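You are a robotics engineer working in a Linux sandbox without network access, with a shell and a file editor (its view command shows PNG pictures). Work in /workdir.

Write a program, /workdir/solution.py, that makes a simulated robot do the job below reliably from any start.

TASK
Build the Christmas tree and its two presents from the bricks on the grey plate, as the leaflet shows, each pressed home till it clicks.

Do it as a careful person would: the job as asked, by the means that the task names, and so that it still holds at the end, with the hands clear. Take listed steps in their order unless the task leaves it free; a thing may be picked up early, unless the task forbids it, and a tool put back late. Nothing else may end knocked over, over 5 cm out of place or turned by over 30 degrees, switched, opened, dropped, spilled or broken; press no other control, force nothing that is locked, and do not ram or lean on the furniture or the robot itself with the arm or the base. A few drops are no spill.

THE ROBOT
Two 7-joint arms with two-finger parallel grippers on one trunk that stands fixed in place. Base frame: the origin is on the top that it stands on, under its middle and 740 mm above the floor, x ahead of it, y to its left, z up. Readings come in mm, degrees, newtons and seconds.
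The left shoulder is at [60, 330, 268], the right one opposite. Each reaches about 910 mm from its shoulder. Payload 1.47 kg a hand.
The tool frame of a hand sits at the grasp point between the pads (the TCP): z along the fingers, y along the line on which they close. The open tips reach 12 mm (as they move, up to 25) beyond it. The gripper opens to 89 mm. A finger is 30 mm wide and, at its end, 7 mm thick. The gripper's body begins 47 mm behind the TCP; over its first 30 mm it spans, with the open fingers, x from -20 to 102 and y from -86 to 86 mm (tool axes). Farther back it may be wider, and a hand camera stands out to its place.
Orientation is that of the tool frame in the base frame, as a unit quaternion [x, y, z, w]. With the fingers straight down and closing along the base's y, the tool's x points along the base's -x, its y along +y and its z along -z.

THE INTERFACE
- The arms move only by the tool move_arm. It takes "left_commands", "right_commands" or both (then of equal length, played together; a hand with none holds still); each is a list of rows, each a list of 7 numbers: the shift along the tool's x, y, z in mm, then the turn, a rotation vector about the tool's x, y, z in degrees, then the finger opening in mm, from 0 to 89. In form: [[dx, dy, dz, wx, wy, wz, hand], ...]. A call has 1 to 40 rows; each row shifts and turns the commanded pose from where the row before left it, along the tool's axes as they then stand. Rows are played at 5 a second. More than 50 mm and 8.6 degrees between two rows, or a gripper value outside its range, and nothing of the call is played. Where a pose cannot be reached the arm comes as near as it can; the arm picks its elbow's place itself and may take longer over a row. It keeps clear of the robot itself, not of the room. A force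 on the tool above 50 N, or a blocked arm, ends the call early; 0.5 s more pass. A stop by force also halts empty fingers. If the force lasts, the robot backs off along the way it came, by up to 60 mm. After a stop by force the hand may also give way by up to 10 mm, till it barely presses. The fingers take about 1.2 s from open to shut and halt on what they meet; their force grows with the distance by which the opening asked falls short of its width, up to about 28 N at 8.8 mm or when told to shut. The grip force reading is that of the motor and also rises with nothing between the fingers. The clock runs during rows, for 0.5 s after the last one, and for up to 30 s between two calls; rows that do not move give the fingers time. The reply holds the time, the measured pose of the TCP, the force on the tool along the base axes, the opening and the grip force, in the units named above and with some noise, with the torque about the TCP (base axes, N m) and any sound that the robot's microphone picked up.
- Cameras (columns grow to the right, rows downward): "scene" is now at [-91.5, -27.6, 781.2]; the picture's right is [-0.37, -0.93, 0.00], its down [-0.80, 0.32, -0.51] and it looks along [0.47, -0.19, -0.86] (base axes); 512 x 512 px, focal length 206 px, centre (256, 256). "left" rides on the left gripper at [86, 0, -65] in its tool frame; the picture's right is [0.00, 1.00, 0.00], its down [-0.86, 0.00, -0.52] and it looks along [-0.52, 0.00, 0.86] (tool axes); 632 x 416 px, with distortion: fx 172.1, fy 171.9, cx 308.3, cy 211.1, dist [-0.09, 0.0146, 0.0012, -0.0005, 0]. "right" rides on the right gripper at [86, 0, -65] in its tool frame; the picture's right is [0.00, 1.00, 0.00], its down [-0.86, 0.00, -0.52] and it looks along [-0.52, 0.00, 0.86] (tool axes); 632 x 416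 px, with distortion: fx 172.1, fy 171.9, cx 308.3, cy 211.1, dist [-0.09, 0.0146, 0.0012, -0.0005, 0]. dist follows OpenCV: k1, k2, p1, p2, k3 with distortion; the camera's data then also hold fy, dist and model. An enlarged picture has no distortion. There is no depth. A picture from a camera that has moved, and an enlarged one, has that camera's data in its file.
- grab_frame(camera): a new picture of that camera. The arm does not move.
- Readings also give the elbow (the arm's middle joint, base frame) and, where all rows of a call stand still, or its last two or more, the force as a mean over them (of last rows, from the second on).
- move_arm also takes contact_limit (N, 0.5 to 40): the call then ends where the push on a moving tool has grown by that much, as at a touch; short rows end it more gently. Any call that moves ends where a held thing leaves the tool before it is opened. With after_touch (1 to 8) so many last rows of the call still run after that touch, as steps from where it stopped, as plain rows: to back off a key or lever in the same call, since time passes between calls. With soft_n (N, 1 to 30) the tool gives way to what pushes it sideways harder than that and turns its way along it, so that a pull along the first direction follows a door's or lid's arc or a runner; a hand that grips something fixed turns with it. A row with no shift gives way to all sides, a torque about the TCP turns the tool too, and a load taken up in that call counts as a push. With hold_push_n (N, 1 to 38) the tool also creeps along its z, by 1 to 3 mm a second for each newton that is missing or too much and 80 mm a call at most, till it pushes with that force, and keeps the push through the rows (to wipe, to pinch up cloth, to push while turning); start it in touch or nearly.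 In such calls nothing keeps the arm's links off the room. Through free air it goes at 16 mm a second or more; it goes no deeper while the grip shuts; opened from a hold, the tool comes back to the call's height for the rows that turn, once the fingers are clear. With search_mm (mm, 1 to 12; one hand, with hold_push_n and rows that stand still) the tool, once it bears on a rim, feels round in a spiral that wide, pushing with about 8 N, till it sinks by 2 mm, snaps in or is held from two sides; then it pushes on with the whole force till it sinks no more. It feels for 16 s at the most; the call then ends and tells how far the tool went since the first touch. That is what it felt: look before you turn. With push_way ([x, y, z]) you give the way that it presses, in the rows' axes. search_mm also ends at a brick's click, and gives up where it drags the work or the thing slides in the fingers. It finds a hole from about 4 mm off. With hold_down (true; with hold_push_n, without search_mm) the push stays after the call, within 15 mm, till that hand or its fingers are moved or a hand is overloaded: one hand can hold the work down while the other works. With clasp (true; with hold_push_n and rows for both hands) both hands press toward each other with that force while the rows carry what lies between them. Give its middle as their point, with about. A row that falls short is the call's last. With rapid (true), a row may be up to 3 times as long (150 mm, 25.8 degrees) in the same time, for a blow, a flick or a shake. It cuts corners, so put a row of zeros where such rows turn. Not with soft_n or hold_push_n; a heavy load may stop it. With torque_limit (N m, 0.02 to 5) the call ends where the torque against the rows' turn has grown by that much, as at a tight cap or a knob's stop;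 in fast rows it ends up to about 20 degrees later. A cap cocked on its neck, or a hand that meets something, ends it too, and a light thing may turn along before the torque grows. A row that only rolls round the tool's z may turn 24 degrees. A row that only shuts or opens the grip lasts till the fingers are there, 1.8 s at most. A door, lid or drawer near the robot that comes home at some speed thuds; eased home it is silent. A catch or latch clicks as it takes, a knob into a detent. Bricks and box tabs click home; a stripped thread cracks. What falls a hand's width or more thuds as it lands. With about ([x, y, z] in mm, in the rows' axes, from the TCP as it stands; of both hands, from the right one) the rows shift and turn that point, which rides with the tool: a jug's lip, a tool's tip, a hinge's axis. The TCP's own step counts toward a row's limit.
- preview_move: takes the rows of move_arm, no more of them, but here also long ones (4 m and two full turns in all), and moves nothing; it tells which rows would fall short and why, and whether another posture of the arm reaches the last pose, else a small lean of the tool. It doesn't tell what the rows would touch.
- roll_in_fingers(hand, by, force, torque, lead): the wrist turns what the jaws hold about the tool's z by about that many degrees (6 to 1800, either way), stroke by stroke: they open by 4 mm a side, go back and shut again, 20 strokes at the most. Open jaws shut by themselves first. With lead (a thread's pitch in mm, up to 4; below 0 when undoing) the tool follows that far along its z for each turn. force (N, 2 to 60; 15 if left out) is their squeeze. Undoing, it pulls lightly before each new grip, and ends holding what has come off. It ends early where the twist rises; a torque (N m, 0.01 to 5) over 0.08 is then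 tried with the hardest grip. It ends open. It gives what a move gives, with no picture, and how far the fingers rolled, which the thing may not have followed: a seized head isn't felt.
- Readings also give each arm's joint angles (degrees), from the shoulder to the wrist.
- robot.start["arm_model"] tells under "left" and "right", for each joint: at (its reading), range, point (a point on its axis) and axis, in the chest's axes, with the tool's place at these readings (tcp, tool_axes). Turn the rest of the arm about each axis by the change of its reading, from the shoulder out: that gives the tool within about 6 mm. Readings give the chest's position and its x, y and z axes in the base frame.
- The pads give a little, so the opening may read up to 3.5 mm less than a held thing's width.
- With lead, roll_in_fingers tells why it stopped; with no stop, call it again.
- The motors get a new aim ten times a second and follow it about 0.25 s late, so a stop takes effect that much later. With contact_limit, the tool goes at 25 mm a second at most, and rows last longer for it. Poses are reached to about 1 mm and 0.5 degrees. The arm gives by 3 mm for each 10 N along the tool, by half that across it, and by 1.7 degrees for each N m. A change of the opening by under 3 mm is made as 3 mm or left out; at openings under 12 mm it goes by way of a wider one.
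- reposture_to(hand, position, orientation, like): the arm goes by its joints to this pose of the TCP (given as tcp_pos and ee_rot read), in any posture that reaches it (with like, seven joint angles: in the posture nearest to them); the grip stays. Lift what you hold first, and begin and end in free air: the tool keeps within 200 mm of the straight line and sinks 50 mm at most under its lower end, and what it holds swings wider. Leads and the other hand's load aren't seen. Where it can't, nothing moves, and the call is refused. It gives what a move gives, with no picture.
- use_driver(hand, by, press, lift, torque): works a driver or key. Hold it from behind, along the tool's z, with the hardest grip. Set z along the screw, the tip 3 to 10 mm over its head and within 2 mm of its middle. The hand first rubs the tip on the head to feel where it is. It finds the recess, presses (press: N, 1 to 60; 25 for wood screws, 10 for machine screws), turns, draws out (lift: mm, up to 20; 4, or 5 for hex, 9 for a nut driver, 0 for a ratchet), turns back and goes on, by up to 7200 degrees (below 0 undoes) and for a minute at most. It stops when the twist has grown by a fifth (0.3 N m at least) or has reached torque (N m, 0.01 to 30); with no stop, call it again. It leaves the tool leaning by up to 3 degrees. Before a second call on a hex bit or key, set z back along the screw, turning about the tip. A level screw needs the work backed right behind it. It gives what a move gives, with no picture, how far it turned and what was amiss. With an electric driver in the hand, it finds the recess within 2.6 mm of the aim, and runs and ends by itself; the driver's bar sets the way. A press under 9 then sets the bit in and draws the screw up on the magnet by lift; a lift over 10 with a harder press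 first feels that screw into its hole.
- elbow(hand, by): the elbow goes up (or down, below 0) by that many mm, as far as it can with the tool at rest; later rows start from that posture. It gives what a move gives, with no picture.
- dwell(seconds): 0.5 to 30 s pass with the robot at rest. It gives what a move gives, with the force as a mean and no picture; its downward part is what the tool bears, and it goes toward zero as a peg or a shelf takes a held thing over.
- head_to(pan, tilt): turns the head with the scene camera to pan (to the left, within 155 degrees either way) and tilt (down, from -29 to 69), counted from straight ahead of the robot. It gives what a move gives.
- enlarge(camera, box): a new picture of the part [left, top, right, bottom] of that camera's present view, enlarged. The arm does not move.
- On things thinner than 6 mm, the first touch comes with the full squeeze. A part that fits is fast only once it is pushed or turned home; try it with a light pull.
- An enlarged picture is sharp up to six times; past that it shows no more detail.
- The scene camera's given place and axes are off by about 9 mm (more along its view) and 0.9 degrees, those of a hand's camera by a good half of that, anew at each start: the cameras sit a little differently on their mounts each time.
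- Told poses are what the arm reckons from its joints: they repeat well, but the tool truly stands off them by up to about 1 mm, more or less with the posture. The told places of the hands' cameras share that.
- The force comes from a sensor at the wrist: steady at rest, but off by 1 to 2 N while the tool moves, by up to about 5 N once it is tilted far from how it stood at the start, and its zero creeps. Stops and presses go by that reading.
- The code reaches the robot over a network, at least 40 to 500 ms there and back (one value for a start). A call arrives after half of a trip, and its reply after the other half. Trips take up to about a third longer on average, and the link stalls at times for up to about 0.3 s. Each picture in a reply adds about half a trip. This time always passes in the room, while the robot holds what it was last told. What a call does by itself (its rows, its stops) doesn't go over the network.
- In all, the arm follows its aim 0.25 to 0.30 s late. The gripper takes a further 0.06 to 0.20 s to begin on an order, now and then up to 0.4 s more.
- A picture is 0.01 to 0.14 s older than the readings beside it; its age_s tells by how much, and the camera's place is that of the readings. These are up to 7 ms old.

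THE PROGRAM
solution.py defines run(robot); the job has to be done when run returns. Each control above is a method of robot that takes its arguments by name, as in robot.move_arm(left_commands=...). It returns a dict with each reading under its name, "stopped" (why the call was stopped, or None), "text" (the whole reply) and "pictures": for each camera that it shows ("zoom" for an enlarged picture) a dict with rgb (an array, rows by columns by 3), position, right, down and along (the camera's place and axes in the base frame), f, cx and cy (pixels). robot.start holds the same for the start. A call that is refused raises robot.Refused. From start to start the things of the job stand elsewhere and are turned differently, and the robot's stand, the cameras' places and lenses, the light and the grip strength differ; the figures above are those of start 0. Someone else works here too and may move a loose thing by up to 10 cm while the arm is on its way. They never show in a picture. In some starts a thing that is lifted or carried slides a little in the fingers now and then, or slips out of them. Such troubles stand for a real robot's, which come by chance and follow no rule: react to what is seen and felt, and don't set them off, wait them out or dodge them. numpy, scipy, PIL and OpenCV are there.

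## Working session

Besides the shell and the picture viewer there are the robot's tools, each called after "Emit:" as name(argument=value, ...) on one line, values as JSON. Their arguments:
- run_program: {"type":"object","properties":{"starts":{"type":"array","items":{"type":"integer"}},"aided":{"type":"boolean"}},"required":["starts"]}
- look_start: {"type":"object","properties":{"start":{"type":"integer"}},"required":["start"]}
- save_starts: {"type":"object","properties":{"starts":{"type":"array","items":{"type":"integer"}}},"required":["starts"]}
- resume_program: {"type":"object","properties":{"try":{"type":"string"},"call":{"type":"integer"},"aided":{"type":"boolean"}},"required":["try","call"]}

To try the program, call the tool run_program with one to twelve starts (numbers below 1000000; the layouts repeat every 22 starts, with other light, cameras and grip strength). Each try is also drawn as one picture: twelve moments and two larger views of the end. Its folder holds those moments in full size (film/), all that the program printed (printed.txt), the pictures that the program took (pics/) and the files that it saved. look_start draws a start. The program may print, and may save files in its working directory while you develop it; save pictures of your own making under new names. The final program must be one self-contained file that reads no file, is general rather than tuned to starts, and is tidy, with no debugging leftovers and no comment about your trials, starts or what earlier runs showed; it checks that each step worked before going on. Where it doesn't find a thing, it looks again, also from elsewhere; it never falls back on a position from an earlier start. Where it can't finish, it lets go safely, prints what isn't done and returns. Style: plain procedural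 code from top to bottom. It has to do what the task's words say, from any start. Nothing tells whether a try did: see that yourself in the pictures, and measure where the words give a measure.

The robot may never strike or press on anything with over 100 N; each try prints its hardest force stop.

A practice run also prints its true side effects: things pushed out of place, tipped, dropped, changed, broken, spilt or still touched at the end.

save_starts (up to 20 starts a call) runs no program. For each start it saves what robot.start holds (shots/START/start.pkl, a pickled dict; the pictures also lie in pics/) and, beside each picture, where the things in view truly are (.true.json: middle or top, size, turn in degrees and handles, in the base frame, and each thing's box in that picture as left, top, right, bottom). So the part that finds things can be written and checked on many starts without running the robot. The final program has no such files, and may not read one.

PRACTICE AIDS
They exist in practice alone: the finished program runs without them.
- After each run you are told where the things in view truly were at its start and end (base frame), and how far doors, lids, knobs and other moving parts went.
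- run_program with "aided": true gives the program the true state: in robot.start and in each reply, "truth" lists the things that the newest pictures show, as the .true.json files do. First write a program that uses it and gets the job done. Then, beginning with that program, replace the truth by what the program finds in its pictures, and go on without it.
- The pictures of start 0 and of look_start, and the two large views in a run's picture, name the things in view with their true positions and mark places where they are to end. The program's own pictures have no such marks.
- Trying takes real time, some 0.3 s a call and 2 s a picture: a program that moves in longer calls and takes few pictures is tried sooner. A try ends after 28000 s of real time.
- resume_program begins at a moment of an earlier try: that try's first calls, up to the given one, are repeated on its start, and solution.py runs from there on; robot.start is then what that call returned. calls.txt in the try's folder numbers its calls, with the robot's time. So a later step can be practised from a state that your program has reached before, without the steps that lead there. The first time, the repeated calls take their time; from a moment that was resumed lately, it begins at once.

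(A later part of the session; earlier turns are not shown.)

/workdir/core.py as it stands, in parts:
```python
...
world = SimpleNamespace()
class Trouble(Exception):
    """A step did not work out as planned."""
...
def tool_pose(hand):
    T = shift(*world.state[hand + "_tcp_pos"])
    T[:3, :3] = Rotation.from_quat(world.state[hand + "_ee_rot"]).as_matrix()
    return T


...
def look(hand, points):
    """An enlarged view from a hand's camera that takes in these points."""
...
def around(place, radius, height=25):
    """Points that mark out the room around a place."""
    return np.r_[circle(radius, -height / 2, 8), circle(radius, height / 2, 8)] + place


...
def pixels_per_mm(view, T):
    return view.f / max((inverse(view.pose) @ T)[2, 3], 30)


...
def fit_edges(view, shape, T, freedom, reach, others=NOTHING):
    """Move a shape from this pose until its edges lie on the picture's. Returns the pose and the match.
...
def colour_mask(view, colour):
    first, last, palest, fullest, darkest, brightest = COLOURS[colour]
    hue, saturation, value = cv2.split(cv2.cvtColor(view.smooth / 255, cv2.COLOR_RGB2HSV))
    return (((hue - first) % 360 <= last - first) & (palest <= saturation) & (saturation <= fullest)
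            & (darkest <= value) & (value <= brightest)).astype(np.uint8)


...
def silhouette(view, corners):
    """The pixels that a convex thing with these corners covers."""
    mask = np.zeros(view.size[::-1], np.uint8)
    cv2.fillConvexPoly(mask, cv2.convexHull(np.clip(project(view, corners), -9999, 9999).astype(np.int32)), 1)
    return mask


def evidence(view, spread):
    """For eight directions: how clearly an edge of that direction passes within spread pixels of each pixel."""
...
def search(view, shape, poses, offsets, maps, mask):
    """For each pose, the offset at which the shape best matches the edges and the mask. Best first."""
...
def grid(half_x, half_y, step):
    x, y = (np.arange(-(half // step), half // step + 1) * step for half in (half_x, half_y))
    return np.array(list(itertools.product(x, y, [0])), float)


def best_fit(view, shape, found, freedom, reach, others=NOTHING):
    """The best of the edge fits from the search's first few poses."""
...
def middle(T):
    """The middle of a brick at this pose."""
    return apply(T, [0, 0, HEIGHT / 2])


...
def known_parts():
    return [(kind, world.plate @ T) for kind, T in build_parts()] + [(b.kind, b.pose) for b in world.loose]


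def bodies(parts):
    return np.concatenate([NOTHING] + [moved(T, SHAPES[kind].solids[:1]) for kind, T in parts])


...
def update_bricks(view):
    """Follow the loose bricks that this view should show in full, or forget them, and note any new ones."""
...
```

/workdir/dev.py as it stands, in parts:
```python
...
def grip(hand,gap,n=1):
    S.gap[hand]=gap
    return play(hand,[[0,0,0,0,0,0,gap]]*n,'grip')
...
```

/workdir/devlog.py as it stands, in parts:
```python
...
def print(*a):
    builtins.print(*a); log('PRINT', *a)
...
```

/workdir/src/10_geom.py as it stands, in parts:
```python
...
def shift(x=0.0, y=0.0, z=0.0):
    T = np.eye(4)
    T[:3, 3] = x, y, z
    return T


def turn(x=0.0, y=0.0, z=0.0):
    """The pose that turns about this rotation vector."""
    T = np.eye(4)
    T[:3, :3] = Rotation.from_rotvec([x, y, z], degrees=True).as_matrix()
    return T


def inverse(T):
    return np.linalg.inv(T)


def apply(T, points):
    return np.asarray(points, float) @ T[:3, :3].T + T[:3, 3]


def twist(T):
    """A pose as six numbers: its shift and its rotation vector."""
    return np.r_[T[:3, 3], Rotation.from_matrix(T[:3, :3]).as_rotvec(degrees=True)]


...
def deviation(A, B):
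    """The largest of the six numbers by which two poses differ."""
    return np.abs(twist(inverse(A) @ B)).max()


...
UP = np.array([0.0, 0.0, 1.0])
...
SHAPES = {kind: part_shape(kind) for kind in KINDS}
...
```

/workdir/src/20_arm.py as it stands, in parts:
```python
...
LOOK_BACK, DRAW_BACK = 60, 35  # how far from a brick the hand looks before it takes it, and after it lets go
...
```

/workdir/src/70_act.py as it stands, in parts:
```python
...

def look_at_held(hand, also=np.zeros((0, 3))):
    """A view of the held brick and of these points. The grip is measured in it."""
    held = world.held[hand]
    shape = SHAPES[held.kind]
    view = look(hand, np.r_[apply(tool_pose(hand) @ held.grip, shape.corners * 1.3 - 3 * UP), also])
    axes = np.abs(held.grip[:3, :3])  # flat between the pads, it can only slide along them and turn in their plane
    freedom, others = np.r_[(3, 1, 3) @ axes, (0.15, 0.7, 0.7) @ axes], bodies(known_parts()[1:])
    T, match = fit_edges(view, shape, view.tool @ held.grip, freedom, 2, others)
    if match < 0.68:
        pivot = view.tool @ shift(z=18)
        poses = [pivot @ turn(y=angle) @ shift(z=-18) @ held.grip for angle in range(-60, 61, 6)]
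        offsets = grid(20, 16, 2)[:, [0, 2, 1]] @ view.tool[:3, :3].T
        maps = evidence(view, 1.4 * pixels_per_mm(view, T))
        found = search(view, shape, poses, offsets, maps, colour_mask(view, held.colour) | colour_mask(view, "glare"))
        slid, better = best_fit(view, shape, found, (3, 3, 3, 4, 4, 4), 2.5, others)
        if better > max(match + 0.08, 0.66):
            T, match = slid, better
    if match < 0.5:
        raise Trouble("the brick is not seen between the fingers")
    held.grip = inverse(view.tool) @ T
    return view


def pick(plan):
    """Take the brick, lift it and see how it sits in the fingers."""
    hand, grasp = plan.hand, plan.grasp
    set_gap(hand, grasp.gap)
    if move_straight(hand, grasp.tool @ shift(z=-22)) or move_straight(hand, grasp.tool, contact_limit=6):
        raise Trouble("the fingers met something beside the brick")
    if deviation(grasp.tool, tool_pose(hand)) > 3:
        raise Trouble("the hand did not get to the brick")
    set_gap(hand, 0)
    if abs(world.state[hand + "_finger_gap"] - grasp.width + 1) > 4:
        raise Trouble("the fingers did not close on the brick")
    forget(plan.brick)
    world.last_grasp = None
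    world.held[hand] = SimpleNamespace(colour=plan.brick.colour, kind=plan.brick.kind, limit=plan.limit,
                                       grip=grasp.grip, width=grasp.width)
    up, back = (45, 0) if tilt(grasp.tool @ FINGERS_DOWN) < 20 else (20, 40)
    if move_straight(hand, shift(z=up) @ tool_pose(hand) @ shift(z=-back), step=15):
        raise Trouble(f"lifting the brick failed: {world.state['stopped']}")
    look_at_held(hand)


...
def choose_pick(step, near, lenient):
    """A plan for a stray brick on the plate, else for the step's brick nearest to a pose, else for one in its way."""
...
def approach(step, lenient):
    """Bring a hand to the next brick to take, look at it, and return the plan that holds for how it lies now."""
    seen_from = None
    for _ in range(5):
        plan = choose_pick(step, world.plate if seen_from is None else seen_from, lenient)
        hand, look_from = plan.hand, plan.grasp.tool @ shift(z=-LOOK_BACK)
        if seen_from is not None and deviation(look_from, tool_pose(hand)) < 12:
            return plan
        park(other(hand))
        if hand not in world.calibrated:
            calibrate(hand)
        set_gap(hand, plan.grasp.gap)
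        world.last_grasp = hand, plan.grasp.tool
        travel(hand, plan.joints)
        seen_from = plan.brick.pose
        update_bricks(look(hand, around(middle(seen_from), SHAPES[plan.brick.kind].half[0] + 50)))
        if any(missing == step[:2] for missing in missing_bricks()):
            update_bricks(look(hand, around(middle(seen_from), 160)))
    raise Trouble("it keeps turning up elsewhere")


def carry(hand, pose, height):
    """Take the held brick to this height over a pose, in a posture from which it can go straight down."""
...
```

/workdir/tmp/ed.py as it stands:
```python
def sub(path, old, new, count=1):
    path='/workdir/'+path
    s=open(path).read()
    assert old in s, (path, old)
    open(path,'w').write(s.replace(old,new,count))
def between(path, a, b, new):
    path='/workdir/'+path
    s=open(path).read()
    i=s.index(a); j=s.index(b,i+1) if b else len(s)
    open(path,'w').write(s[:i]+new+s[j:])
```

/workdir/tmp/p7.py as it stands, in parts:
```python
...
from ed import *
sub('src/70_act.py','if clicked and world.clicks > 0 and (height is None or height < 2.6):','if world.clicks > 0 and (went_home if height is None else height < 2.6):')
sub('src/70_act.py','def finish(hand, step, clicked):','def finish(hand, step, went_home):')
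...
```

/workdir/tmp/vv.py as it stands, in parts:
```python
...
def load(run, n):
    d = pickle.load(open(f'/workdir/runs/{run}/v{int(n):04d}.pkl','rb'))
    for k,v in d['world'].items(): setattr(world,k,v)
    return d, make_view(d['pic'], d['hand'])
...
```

View /workdir/tmp/a.png

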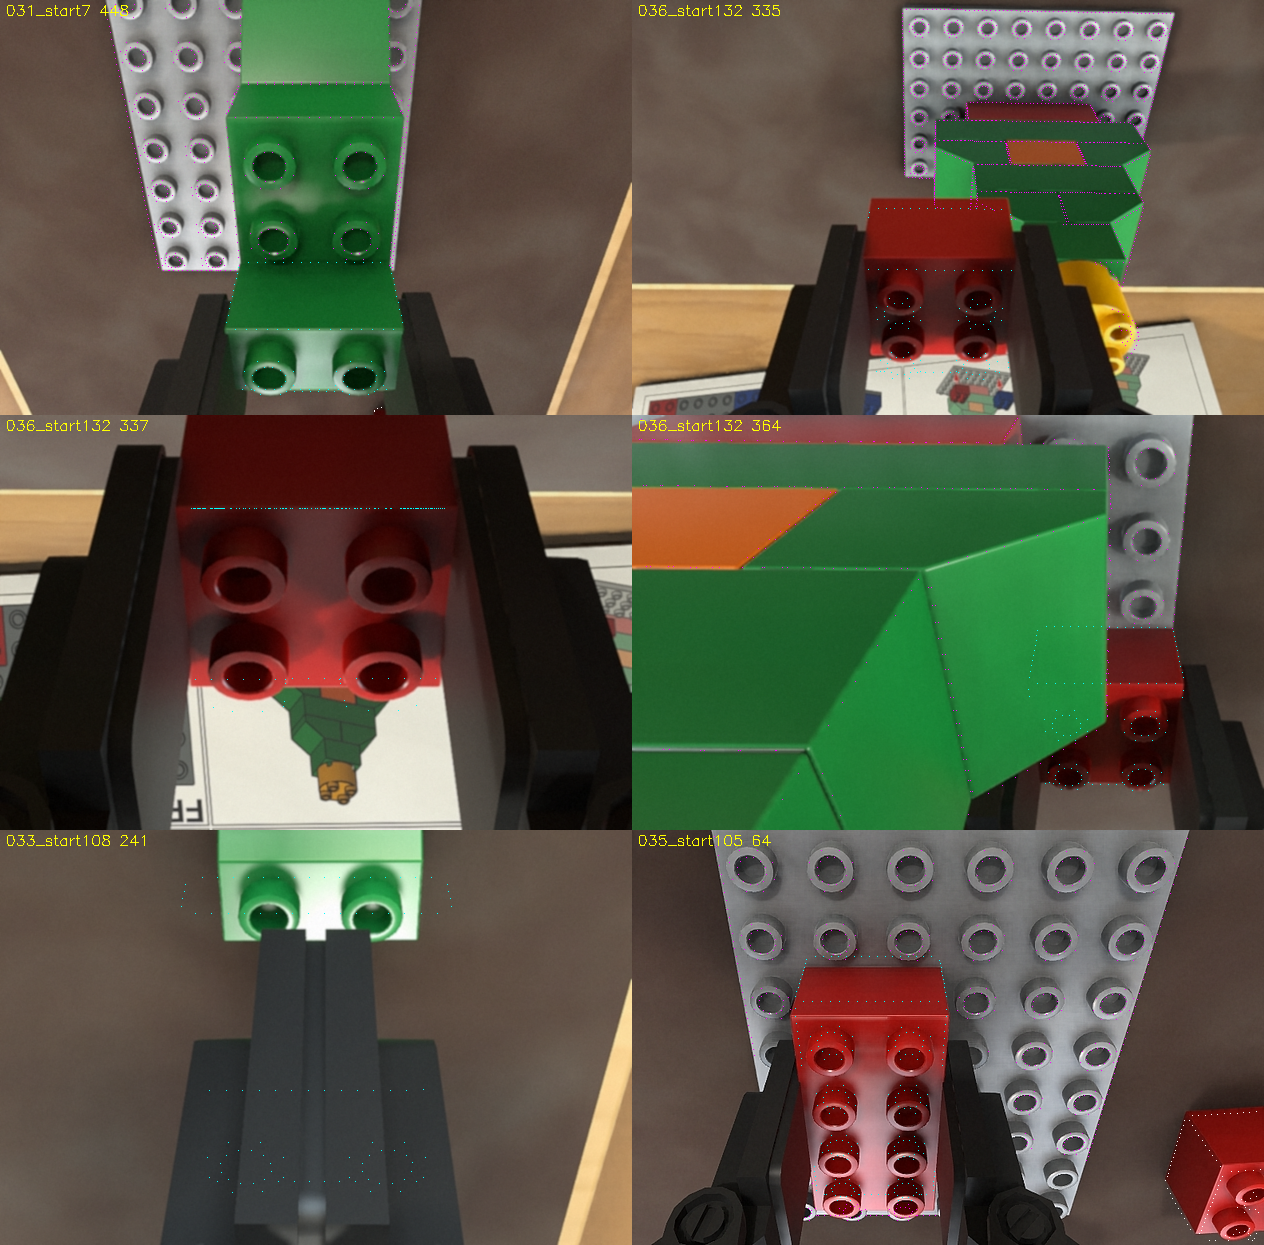

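```bash
cd /workdir && cat > tmp/p8.py <<'E'
import sys; sys.path.insert(0,'/workdir/tmp')
from ed import *
between('src/70_act.py','def look_at_held','def pick(plan)','''def find_slid(view, held, others):
    """Fits for a brick that may have slid or turned between the pads, best first."""
    shape, T = SHAPES[held.kind], view.tool @ held.grip
    mask = colour_mask(view, held.colour) | colour_mask(view, "glare")
    poses = [view.tool @ shift(z=18) @ turn(y=angle) @ shift(z=-18) @ held.grip for angle in range(-60, 61, 6)]
    offsets = grid(20, 16, 2)[:, [0, 2, 1]] @ view.tool[:3, :3].T
    maps = evidence(view, 1.4 * pixels_per_mm(view, T))
    fits = [best_fit(view, shape, search(view, shape, some, offsets, maps, mask), (3, 3, 3, 4, 4, 4), 2.5, others)
            for some in (poses[:8], poses[8:13], poses[13:])]
    return sorted((fit for fit in fits if fit[1] > 0.66), key=lambda fit: -fit[1])


def look_at_held(hand, also=np.zeros((0, 3))):
    """A view of the held brick and of these points. The grip is measured in it."""
    def worth(fit):
        """A brick that is seen edge-on has few edges to match, so the colour that a fit explains counts too."""
        return fit[1] * mask[silhouette(view, apply(fit[0], shape.corners)) > 0].sum() ** 0.5

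    held = world.held[hand]
    shape = SHAPES[held.kind]
    view = look(hand, np.r_[apply(tool_pose(hand) @ held.grip, shape.corners * 1.3 - 3 * UP), also])
    axes = np.abs(held.grip[:3, :3])  # flat between the pads, it can only slide along them and turn in their plane
    freedom, others = np.r_[(3, 1, 3) @ axes, (0.15, 0.7, 0.7) @ axes], bodies(known_parts()[1:])
    T, match = fit_edges(view, shape, view.tool @ held.grip, freedom, 2, others)
    if match < 0.68:
        mask = colour_mask(view, held.colour) | colour_mask(view, "glare")
        poses = [view.tool @ shift(z=18) @ turn(y=angle) @ shift(z=-18) @ held.grip for angle in range(-60, 61, 6)]
        offsets = grid(20, 16, 2)[:, [0, 2, 1]] @ view.tool[:3, :3].T
        maps = evidence(view, 1.4 * pixels_per_mm(view, T))
        fits = [best_fit(view, shape, search(view, shape, some, offsets, maps, mask), (3, 3, 3, 4, 4, 4), 2.5, others)
                for some in (poses[:8], poses[8:13], poses[13:])]
        T, match = max([(T, match)] + [fit for fit in fits if fit[1] > max(match + 0.08, 0.66)], key=worth)
    if match < 0.5:
        raise Trouble("the brick is not seen between the fingers")
    held.grip = inverse(view.tool) @ T
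    return view


''')
between('src/70_act.py','def find_slid','def look_at_held','')
sub('src/70_act.py','''    seen_from = None
    for _ in range(5):
        plan = choose_pick(step, world.plate if seen_from is None else seen_from, lenient)
        hand, look_from = plan.hand, plan.grasp.tool @ shift(z=-LOOK_BACK)
        if seen_from is not None and deviation(look_from, tool_pose(hand)) < 12:
            return plan
''','''    seen_from = None
    for looks in range(5):
        plan = choose_pick(step, world.plate if seen_from is None else seen_from, lenient)
        hand, look_from = plan.hand, plan.grasp.tool @ shift(z=-LOOK_BACK)
        if looks and deviation(look_from, tool_pose(hand)) < 12:
            return plan
''')
sub('src/70_act.py','''            update_bricks(look(hand, around(middle(seen_from), 160)))
''','''            update_bricks(look(hand, around(middle(seen_from), 160)))
        if looks and any(brick is plan.brick for brick in world.loose) and deviation(seen_from, plan.brick.pose) < 3:
            plan.grasp.tool = plan.brick.pose @ inverse(seen_from) @ plan.grasp.tool
            return plan
''')
E
python3 tmp/p8.py && python3 build.py devlog.py && cat > tmp/h5.py <<'E'
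import sys,glob,re,os,time; sys.path.insert(0,'/workdir/tmp')
from vv import *
np.set_printoptions(precision=1, suppress=True, linewidth=220)
for line in open('tmp/h4a.txt').readlines()+open('tmp/h4b.txt').readlines():
    run,n=line.split()[:2]
    d,view=load(run,n); hand=d['hand']; held=world.held[hand]; g=held.grip
    core.look=lambda *a: view
    t=time.time()
    try: look_at_held(hand); r=twist(inverse(g)@held.grip)
    except Trouble as e: r=e
    print(run,n,r,round(time.time()-t,2))
E
OMP_NUM_THREADS=1 python3 tmp/h5.py; grep -n -B8 -A3 'keeps turning' runs/036_start130/log.txt | cut -c1-230; grep -n 'def deviation' -A8 src/10_geom.py
```

```text
031_start2 515 [ 0.7  0.2 -3.6  0.5 -1.  -0.6] 0.22
031_start7 448 [ 0.2  0.2 -0.1  0.5 -0.2  0.6] 0.2
033_start100 133 [-0.6  0.1 -0.7 -0.  -0.5 -0.1] 0.21
033_start100 135 [ 0.2  0.   0.2 -0.  -0.3  0. ] 0.21
033_start100 157 [-0.3 -0.  -0.4 -0.  -0.3  0. ] 0.21
033_start100 159 [ 0.2  0.   0.2 -0.   0.  -0. ] 0.21
033_start100 161 [ 0.2 -0.   0.1 -0.  -0.1  0. ] 0.21
033_start100 233 [ 0.1 -0.  -3.5 -0.  -0.2 -0.2] 0.21
033_start100 347 [ 0.5 -0.  -4.4 -0.3 -1.6 -0.3] 0.24
033_start103 220 [ 0.2  0.1 -3.2 -0.   1.  -0.6] 0.21
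033_start105 66 [ 0.2  0.   4.3  0.1 -0.2  0. ] 0.31
033_start105 89 [ 0.1  0.   5.   0.2  0.3 -0.1] 0.39
033_start105 183 [ 0.4 -0.   3.9 -0.1  0.   0.2] 0.31
033_start105 344 [-0.1  0.1  5.3  0.1  0.7  0. ] 0.24
033_start108 241 the brick is not seen between the fingers 0.23
034_start1 73 [-0.4 -0.  -3.6  0.  -0.2 -0. ] 0.39
034_start1 344 [ 0.7 -1.9 -0.9 -1.7 -0.3  1.1] 0.26
034_start1 346 [-0.  -3.  -0.3  0.   0.5 -0. ] 0.26
034_start8 39 [2.7 2.  0.4 0.8 1.2 3.5] 0.32
035_start105 64 [ 0.3  0.   4.6  0.1 -0.2  0. ] 0.32
035_start105 97 [-0.2 -0.1  5.  -0.3  0.6 -0.1] 0.39
035_start105 191 [-0.7 -0.   4.8 -0.2  1.1  0. ] 0.31
035_start115 178 [ 0.2 -0.  -4.3 -0.1 -0.   0.1] 0.32
035_start119 149 [-0.1 -0.  -0.   0.   0.2  0. ] 0.21
036_start129 211 [ 0.3 -0.2 -4.1 -0.4  0.1  0.5] 0.22
036_start131 65 [ 0.1 -0.4 -4.1 -1.1  0.1  0.2] 0.38
036_start132 335 [-0.2 -0.3 -4.6 -0.4 -2.1  1.2] 0.24
036_start132 356 [ 0.6 -0.1  0.5 -0.  -0.3 -0.1] 0.24
036_start132 358 [ 0.1 -0.   0.1 -0.  -0.2  0. ] 0.24
036_start132 364 [-0.6 -0.1 -0.5 -0.   0.2 -0.3] 0.25
167- 417.8 #250 locate_build [ 519.   207.    10.1 -179.4    0.1] 0.8 (0.8s)
168- 417.8 #250 height_over_seat 0.08192665487284154 [0.79, 0.8] (0.0s)
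169- 417.8 #250 build_step DONE ('green', 'slope') (2.7s)
170- 417.8 #250 plan_pick lim 1 left green 2x2 [877.7 121.6  -2.4  85.    0.8] grip [ -8.8    0.    38.04  23.51 -23.51 -87.75] gap 47 cost 12.8 q [16. 59. -1. 62. -9. 29. 17.] (3.8s)
171- 426.3 #253 plan_pick lim 1 left green 2x2 [875.9 121.3   0.   85.    1.1] grip [-19.31  -0.    32.65  35.18 -35.18 -84.92] gap 47 cost 14.5 q [ 18.  55.  -7.  78. -29.   5.  40.] (4.5s)
172- 433.0 #255 plan_pick lim 1 left green 2x2 [875.9 120.7   0.1  85.    0.3] grip [ -8.8    0.    38.04  23.51 -23.51 -87.75] gap 47 cost 12.8 q [16. 60. -1. 60. -9. 31. 17.] (4.4s)
173- 439.5 #257 plan_pick lim 1 left green 2x2 [875.7 121.4   0.5  85.1   1.5] grip [-19.31  -0.    32.65  35.18 -35.18 -84.92] gap 47 cost 14.5 q [ 18.  55.  -7.  77. -28.   5.  39.] (4.3s)
174- 446.1 #259 plan_pick lim 1 left green 2x2 [876.1 120.8   0.   84.9   0.4] grip [ -8.8   -0.    38.04  23.51 -23.51 -87.75] gap 47 cost 12.8 q [16. 60. -1. 60. -8. 31. 17.] (4.1s)
175: 452.3 #261 build_step TROUBLE it keeps turning up elsewhere
176: 452.3 #261 PRINT Trouble with the green 2x2 brick: it keeps turning up elsewhere.
177- 457.1 #264 find_again board [ 521.3  204.6    0.  -179.8    0. ] 0.99 (0.6s)
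178- 457.1 #265 find_again leaflet [ 491.9 -107.     0.  -175.     0. ] 0.99 (0.1s)
179- 457.1 #266 search_build [ 519.5  206.8   11.1 -179.6    0.4] 0.71 (3.2s)
51:def deviation(A, B):
52-    """The largest of the six numbers by which two poses differ."""
53-    return np.abs(twist(inverse(A) @ B)).max()
54-
55-
56-FINGERS_DOWN = turn(x=180)
57-UP = np.array([0.0, 0.0, 1.0])
58-NOTHING = np.zeros((0, 10, 4))
59-
```

```bash
cd /workdir && cat src/00_head.py src/10_geom.py src/30_move.py
```

```text
"""Build the brick Christmas tree and its two presents on the grey plate.

Lengths are in mm and angles in degrees. A pose is a 4 x 4 matrix. A brick's frame sits in the middle
of its underside, with z toward the studs and x along its length (down the slope of a sloped brick).
"""
import functools
import itertools
from collections import Counter
from types import SimpleNamespace

import cv2
import numpy as np
from scipy.optimize import least_squares
from scipy.sparse.csgraph import dijkstra
from scipy.spatial import ConvexHull
from scipy.spatial.transform import Rotation

# ---------------------------------------------------------------- the job

PITCH, HEIGHT, PLATE_HEIGHT, SLOPE_LIP = 16.0, 19.2, 6.4, 7.2
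STUD, STUD_RADIUS, HOLE_RADIUS = 4.1, 4.6, 2.92
WALL, TUBE_RADII = 2.8, (4.9, 6.5)  # as seen from below
INSET = 0.28  # a brick's rounded edges show this far inside its grid
BOARD, RIM = (330.0, 142.5, 10.0), 6.0  # half its length and width, and its height

# Studs along x and y, and the turn after which the part looks the same again.
KINDS = {"plate": (8, 6, 180), "2x6": (6, 2, 180), "2x4": (4, 2, 180),
         "2x2": (2, 2, 90), "round": (2, 2, 90), "slope": (2, 2, 360)}

# The leaflet's steps in their order: colour, kind, x, y on the plate, layer, turn.
STEPS = [("red", "2x4", 0, 16, 0, 0),
         ("green", "2x6", 0, 16, 1, 0),
         ("orange", "2x2", 0, 16, 2, 0),
         ("green", "slope", 32, 16, 2, 0),
         ("green", "slope", -32, 16, 2, 180),
         ("green", "2x4", 0, 16, 3, 0),
         ("green", "slope", 16, 16, 4, 0),
         ("green", "slope", -16, 16, 4, 180),
         ("green", "2x2", 0, 16, 5, 0),
         ("yellow", "round", 0, 16, 6, 0),
         ("red", "2x2", 48, -32, 0, 0),
         ("blue", "2x2", -48, -32, 0, 0)]

# Each colour's range of hue, saturation and brightness.
COLOURS = {"red": (-20, 11, 0.42, 1, 0.1, 2), "orange": (11, 29.5, 0.74, 1, 0.15, 2),
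           "yellow": (29.5, 60, 0.76, 1, 0.15, 2), "green": (80, 165, 0.27, 1, 0.08, 2),
           "blue": (205, 250, 0.4, 1, 0.12, 2), "grey": (0, 360, 0, 0.19, 0.25, 2),
           "card": (0, 360, 0, 0.3, 0.25, 2), "mat": (0, 360, 0, 0.45, 0, 0.55), "glare": (0, 360, 0, 1, 0.93, 2)}
BRICK_COLOURS = ("red", "orange", "yellow", "green", "blue")

HANDS = ("left", "right")

# What the program knows: the last readings, the cameras' corrections and where things are.
world = SimpleNamespace()


class Trouble(Exception):
    """A step did not work out as planned."""


# ---------------------------------------------------------------- poses and shapes

def shift(x=0.0, y=0.0, z=0.0):
    T = np.eye(4)
    T[:3, 3] = x, y, z
    return T


def turn(x=0.0, y=0.0, z=0.0):
    """The pose that turns about this rotation vector."""
    T = np.eye(4)
    T[:3, :3] = Rotation.from_rotvec([x, y, z], degrees=True).as_matrix()
    return T


def inverse(T):
    return np.linalg.inv(T)


def apply(T, points):
    return np.asarray(points, float) @ T[:3, :3].T + T[:3, 3]


def twist(T):
    """A pose as six numbers: its shift and its rotation vector."""
    return np.r_[T[:3, 3], Rotation.from_matrix(T[:3, :3]).as_rotvec(degrees=True)]


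def untwist(v):
    return shift(*v[:3]) @ turn(*v[3:])


def heading(T):
    return np.degrees(np.arctan2(T[1, 0] - T[0, 1], T[0, 0] + T[1, 1]))


def tilt(T):
    return np.degrees(np.arccos(np.clip(T[2, 2], -1, 1)))


def levelled(T, z):
    """The level pose at this height that has T's place and heading."""
    return shift(T[0, 3], T[1, 3], z) @ turn(z=heading(T))


def apart(A, B):
    """The level distance between two poses."""
    return np.linalg.norm(A[:2, 3] - B[:2, 3])


def deviation(A, B):
    """The largest of the six numbers by which two poses differ."""
    return np.abs(twist(inverse(A) @ B)).max()


FINGERS_DOWN = turn(x=180)
UP = np.array([0.0, 0.0, 1.0])
NOTHING = np.zeros((0, 10, 4))


def box(x0, x1, y0, y1, z0, z1):
    return np.array(list(itertools.product((x0, x1), (y0, y1), (z0, z1))), float)


def circle(radius, z, count):
    a = (np.arange(count) + 0.5) * 2 * np.pi / count
    return np.c_[radius * np.cos(a), radius * np.sin(a), np.full(count, z)]


def solid(corners, grow=0.0):
    """A convex body as a stack of one: ten planes, each negative on the inside. Spare ones lie far off."""
    planes = np.unique(np.round(ConvexHull(corners).equations, 5) + 0.0, axis=0) - [0, 0, 0, grow]
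    return np.r_[planes, np.tile([0, 0, 0, -1000], (10, 1))][None, :10]


def column(x, y, radius, z0, z1):
    return solid(np.r_[circle(radius, z0, 8), circle(radius, z1, 8)] + [x, y, 0])


def moved(T, solids):
    return solids @ inverse(T)


def depth_outside(points, solids):
    """How far each point lies outside the nearest solid, at the least."""
    flat, solids = np.insert(points.reshape(-1, 3), 3, 1, axis=1).astype(np.float32), solids.astype(np.float32)
    least = np.full(len(flat), np.inf)
    for planes in solids:
        outside = planes @ flat.T
        depth = outside.max(0)
        near = np.flatnonzero((depth > 0.01) & (depth < np.minimum(least, 70)))
        beyond = np.maximum(outside[:, near], 0)  # off an edge or a corner, the planes add up
        depth[near] = np.maximum(depth[near], (beyond ** 2).sum(0) / np.linalg.norm(planes[:, :3].T @ beyond, axis=0))
        least = np.minimum(least, depth)
    return least.reshape(points.shape[:-1])


def rectangle(a, b, z):
    return np.array([(-a, -b, z), (a, -b, z), (a, b, z), (-a, b, z)], float)


def outline(corners):
    return list(zip(corners, np.roll(corners, -1, 0)))


def make_shape(lines, loops, solids, spacing=2):
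    """A thing as points on its edges, the edges' directions there, and solids that hide them."""
    points = list(loops)
    ways = [np.roll(loop, -1, 0) - np.roll(loop, 1, 0) for loop in loops]
    for p, q in lines:
        count = max(2, round(np.linalg.norm(q - p) / spacing))
        points.append(p + (q - p) * np.linspace(0, 1, count + 2)[1:-1, None])
        ways.append(np.tile(q - p, (count, 1)))
    ways = np.concatenate(ways)
    return SimpleNamespace(points=np.concatenate(points), ways=ways / np.linalg.norm(ways, axis=1)[:, None],
                           solids=np.concatenate(solids))


def part_shape(kind):
    """The shape of a brick or of the plate, with its outermost corners and the block that it fills."""
    nx, ny, _ = KINDS[kind]
    a, b = nx * PITCH / 2 - INSET, ny * PITCH / 2 - INSET
    top = PLATE_HEIGHT if kind == "plate" else HEIGHT
    studs = [np.array([(i - (nx - 1) / 2) * PITCH, (j - (ny - 1) / 2) * PITCH, 0])
             for i in range(1 if kind == "slope" else nx) for j in range(ny)]
    loops = [circle(radius, top + STUD, count) + stud
             for stud in studs for radius, count in ((HOLE_RADIUS, 12), (STUD_RADIUS, 8))]
    if kind == "round":
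        corners = np.r_[circle(a, 0, 24), circle(a, top, 24)]
        body, lines = column(0, 0, a, 0, top), []
        loops += [circle(a, 0, 48), circle(a, top, 48), circle(a - WALL, 0, 32)]
    else:
        profile = [(-a, 0), (a, 0), (a, top), (-a, top)]
        if kind == "slope":
            profile[2:3] = [(a, SLOPE_LIP), (0, top)]
        near, far = (np.array([(x, y, z) for x, z in profile]) for y in (-b, b))
        corners = np.r_[near, far]
        body, lines = solid(corners), [*zip(near, far), *outline(near), *outline(far)]
        if kind == "plate":  # its foot is lost in its own shadow
            lines = [(p, q) for p, q in lines if p[2] and q[2]]
        else:
            lines += outline(rectangle(a - WALL, b - WALL, 0))
            loops += [circle(radius, 0, 14) + [(i - nx / 2) * PITCH, 0, 0]
                      for i in range(1, nx) for radius in TUBE_RADII]
    shape = make_shape(lines, loops, [body] + [column(x, y, STUD_RADIUS, top - 2, top + STUD) for x, y, _ in studs])
    corners = np.concatenate([corners] + [circle(STUD_RADIUS, top + STUD, 6) + stud for stud in studs])
    shape.corners = corners[ConvexHull(corners).vertices]
    shape.half, shape.block = np.array([a, b]), solid(box(-a, a, -b, b, 0, top + STUD))
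    return shape


SHAPES = {kind: part_shape(kind) for kind in KINDS}

# The ways in which each kind can lie, upright first, with the turn after which that looks the same again.
LIES = {kind: [(np.eye(4), KINDS[kind][2]), (turn(x=180), KINDS[kind][2]), (turn(x=90), 360)] for kind in KINDS}
LIES["2x4"].append((turn(y=90), 360))
LIES["2x6"].append((turn(y=90), 360))
LIES["round"].append((turn(x=90) @ turn(z=45), 360))
LIES["slope"] += [(turn(x=-90), 360), (turn(y=-90), 360), (turn(y=142), 360)]

# The board is seen by the dark mat inside its rim.
BOARD_SOLID = solid(box(-BOARD[0], BOARD[0], -BOARD[1], BOARD[1], 0, BOARD[2]))
SHAPES["board"] = make_shape(outline(rectangle(BOARD[0] - RIM, BOARD[1] - RIM, BOARD[2])), [], [BOARD_SOLID], 10)

# The leaflet is a leaning card, with a foot and a stand behind it. Its y points away from the reader.
CARD = np.array([(-210, -96, 3), (210, -96, 3), (210, 59, 266), (-210, 59, 266)], float)
FOOT = rectangle(210, 96, 2)
STAND = np.array([(x, y, z) for x in (-150, 150) for y, z in ((-90, 0), (96, 0), (50, 245))], float)
LEAFLET_PARTS = [np.r_[CARD, CARD + [0, 3, -1.5]], np.r_[FOOT, FOOT - [0, 0, 2]], STAND]
SHAPES["leaflet"] = make_shape(outline(CARD) + outline(FOOT)[1:], [], [solid(part) for part in LEAFLET_PARTS], 10)


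def seat(step):
    """Where a step's brick belongs, in the plate's frame."""
    _, _, x, y, layer, angle = step
    return shift(x, y, PLATE_HEIGHT + layer * HEIGHT) @ turn(z=angle)


def build_parts():
    """The plate and what is built on it, as kinds and poses in the plate's frame."""
    return [("plate", np.eye(4))] + [(step[1], seat(step)) for step in world.built]


def build_shape(ceiling=np.inf):
    """The plate and what is built on it as one shape, without covered studs and without edges above the ceiling."""
    parts = [(SHAPES[kind], T) for kind, T in build_parts()]
    points = np.concatenate([apply(T, shape.points) for shape, T in parts])
    ways = np.concatenate([shape.ways @ T[:3, :3].T for shape, T in parts])
    bare = depth_outside(points + 2 * UP, np.concatenate([moved(T, shape.solids[:1]) for shape, T in parts])) > -1
    bare &= points[:, 2] < ceiling
    return SimpleNamespace(points=points[bare], ways=ways[bare],
                           solids=np.concatenate([moved(T, shape.solids) for shape, T in parts]),
                           corners=np.concatenate([apply(T, shape.corners) for shape, T in parts]))


# ---------------------------------------------------------------- moving

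def tool_pose(hand):
    T = shift(*world.state[hand + "_tcp_pos"])
    T[:3, :3] = Rotation.from_quat(world.state[hand + "_ee_rot"]).as_matrix()
    return T


def joint_angles(hand):
    return np.array(world.state[hand + "_joint angles"], float)


def listen(reply):
    """Count the clicks that a reply tells of, less the pops of bricks that came off again."""
    heard = str(reply.get("heard"))
    world.clicks += heard.count("click") - heard.count("pop")
    return reply


def play(hand, rows, **options):
    """Play rows of shifts and turns at the hand's present opening. Returns why they were stopped, if they were."""
    commands = [[float(v) for v in row] + [float(world.gap[hand])] for row in rows]
    world.state = listen(world.robot.move_arm(**{hand + "_commands": commands}, **options))
    for row in rows:
        world.aim[hand] = world.aim[hand] @ untwist(row)
    if world.state["stopped"] or deviation(world.aim[hand], tool_pose(hand)) > 3:
        world.aim[hand] = tool_pose(hand)
    return world.state["stopped"]


def rows_between(start, goal, step=25):
    """Rows that take the tool along a straight line."""
    way = twist(inverse(start) @ goal)
    count = int(max(np.linalg.norm(way[:3]) / step, np.linalg.norm(way[3:]) / 6)) + 1
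    return [np.r_[turn(*(-way[3:] * i / count))[:3, :3] @ way[:3], way[3:]] / count for i in range(count)]


def move_straight(hand, goal, step=25, **options):
    return play(hand, rows_between(world.aim[hand], goal, step), **options)


def set_gap(hand, gap):
    if gap != world.gap[hand]:
        world.gap[hand] = gap
        play(hand, [np.zeros(6)])


def aim_at(hand, T, joints):
    """Send the arm to a pose by its joints."""
    world.state = listen(world.robot.reposture_to(hand=hand, position=T[:3, 3].tolist(), like=joints.tolist(),
                                                  orientation=Rotation.from_matrix(T[:3, :3]).as_quat().tolist()))
    world.aim[hand] = tool_pose(hand) if world.state["stopped"] else T


def relax(hand):
    """Take any load off the arm by aiming it at where it is."""
    aim_at(hand, tool_pose(hand), joint_angles(hand))


def swing(hand, goal):
    """Go to a posture by the joints, in legs so short that the tool stays near a straight line."""
    start = joint_angles(hand)
    way = forward(hand, np.linspace(start, goal, 9))[0]
    places = way[:, :3, 3]
    stray = np.linalg.norm(places - np.linspace(places[0], places[-1], 9), axis=1).max()
    sag = min(places[0, 2], places[-1, 2]) - places[:, 2].min()
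    if stray > 110 or sag > 25:
        swing(hand, (start + goal) / 2)
        swing(hand, goal)
        return
    aim_at(hand, way[-1], goal)
    if world.state["stopped"] or np.linalg.norm(tool_pose(hand)[:3, 3] - places[-1]) > 8:
        raise Trouble(f"the arm did not arrive: {world.state['stopped']}")


def travel(hand, goal):
    """Take the arm to a posture along a clear path."""
    for stop in plan_path(hand, goal):
        swing(hand, stop)


def park(hand):
    if np.abs(joint_angles(hand) - PARKED).max() > 15:
        travel(hand, PARKED)
```

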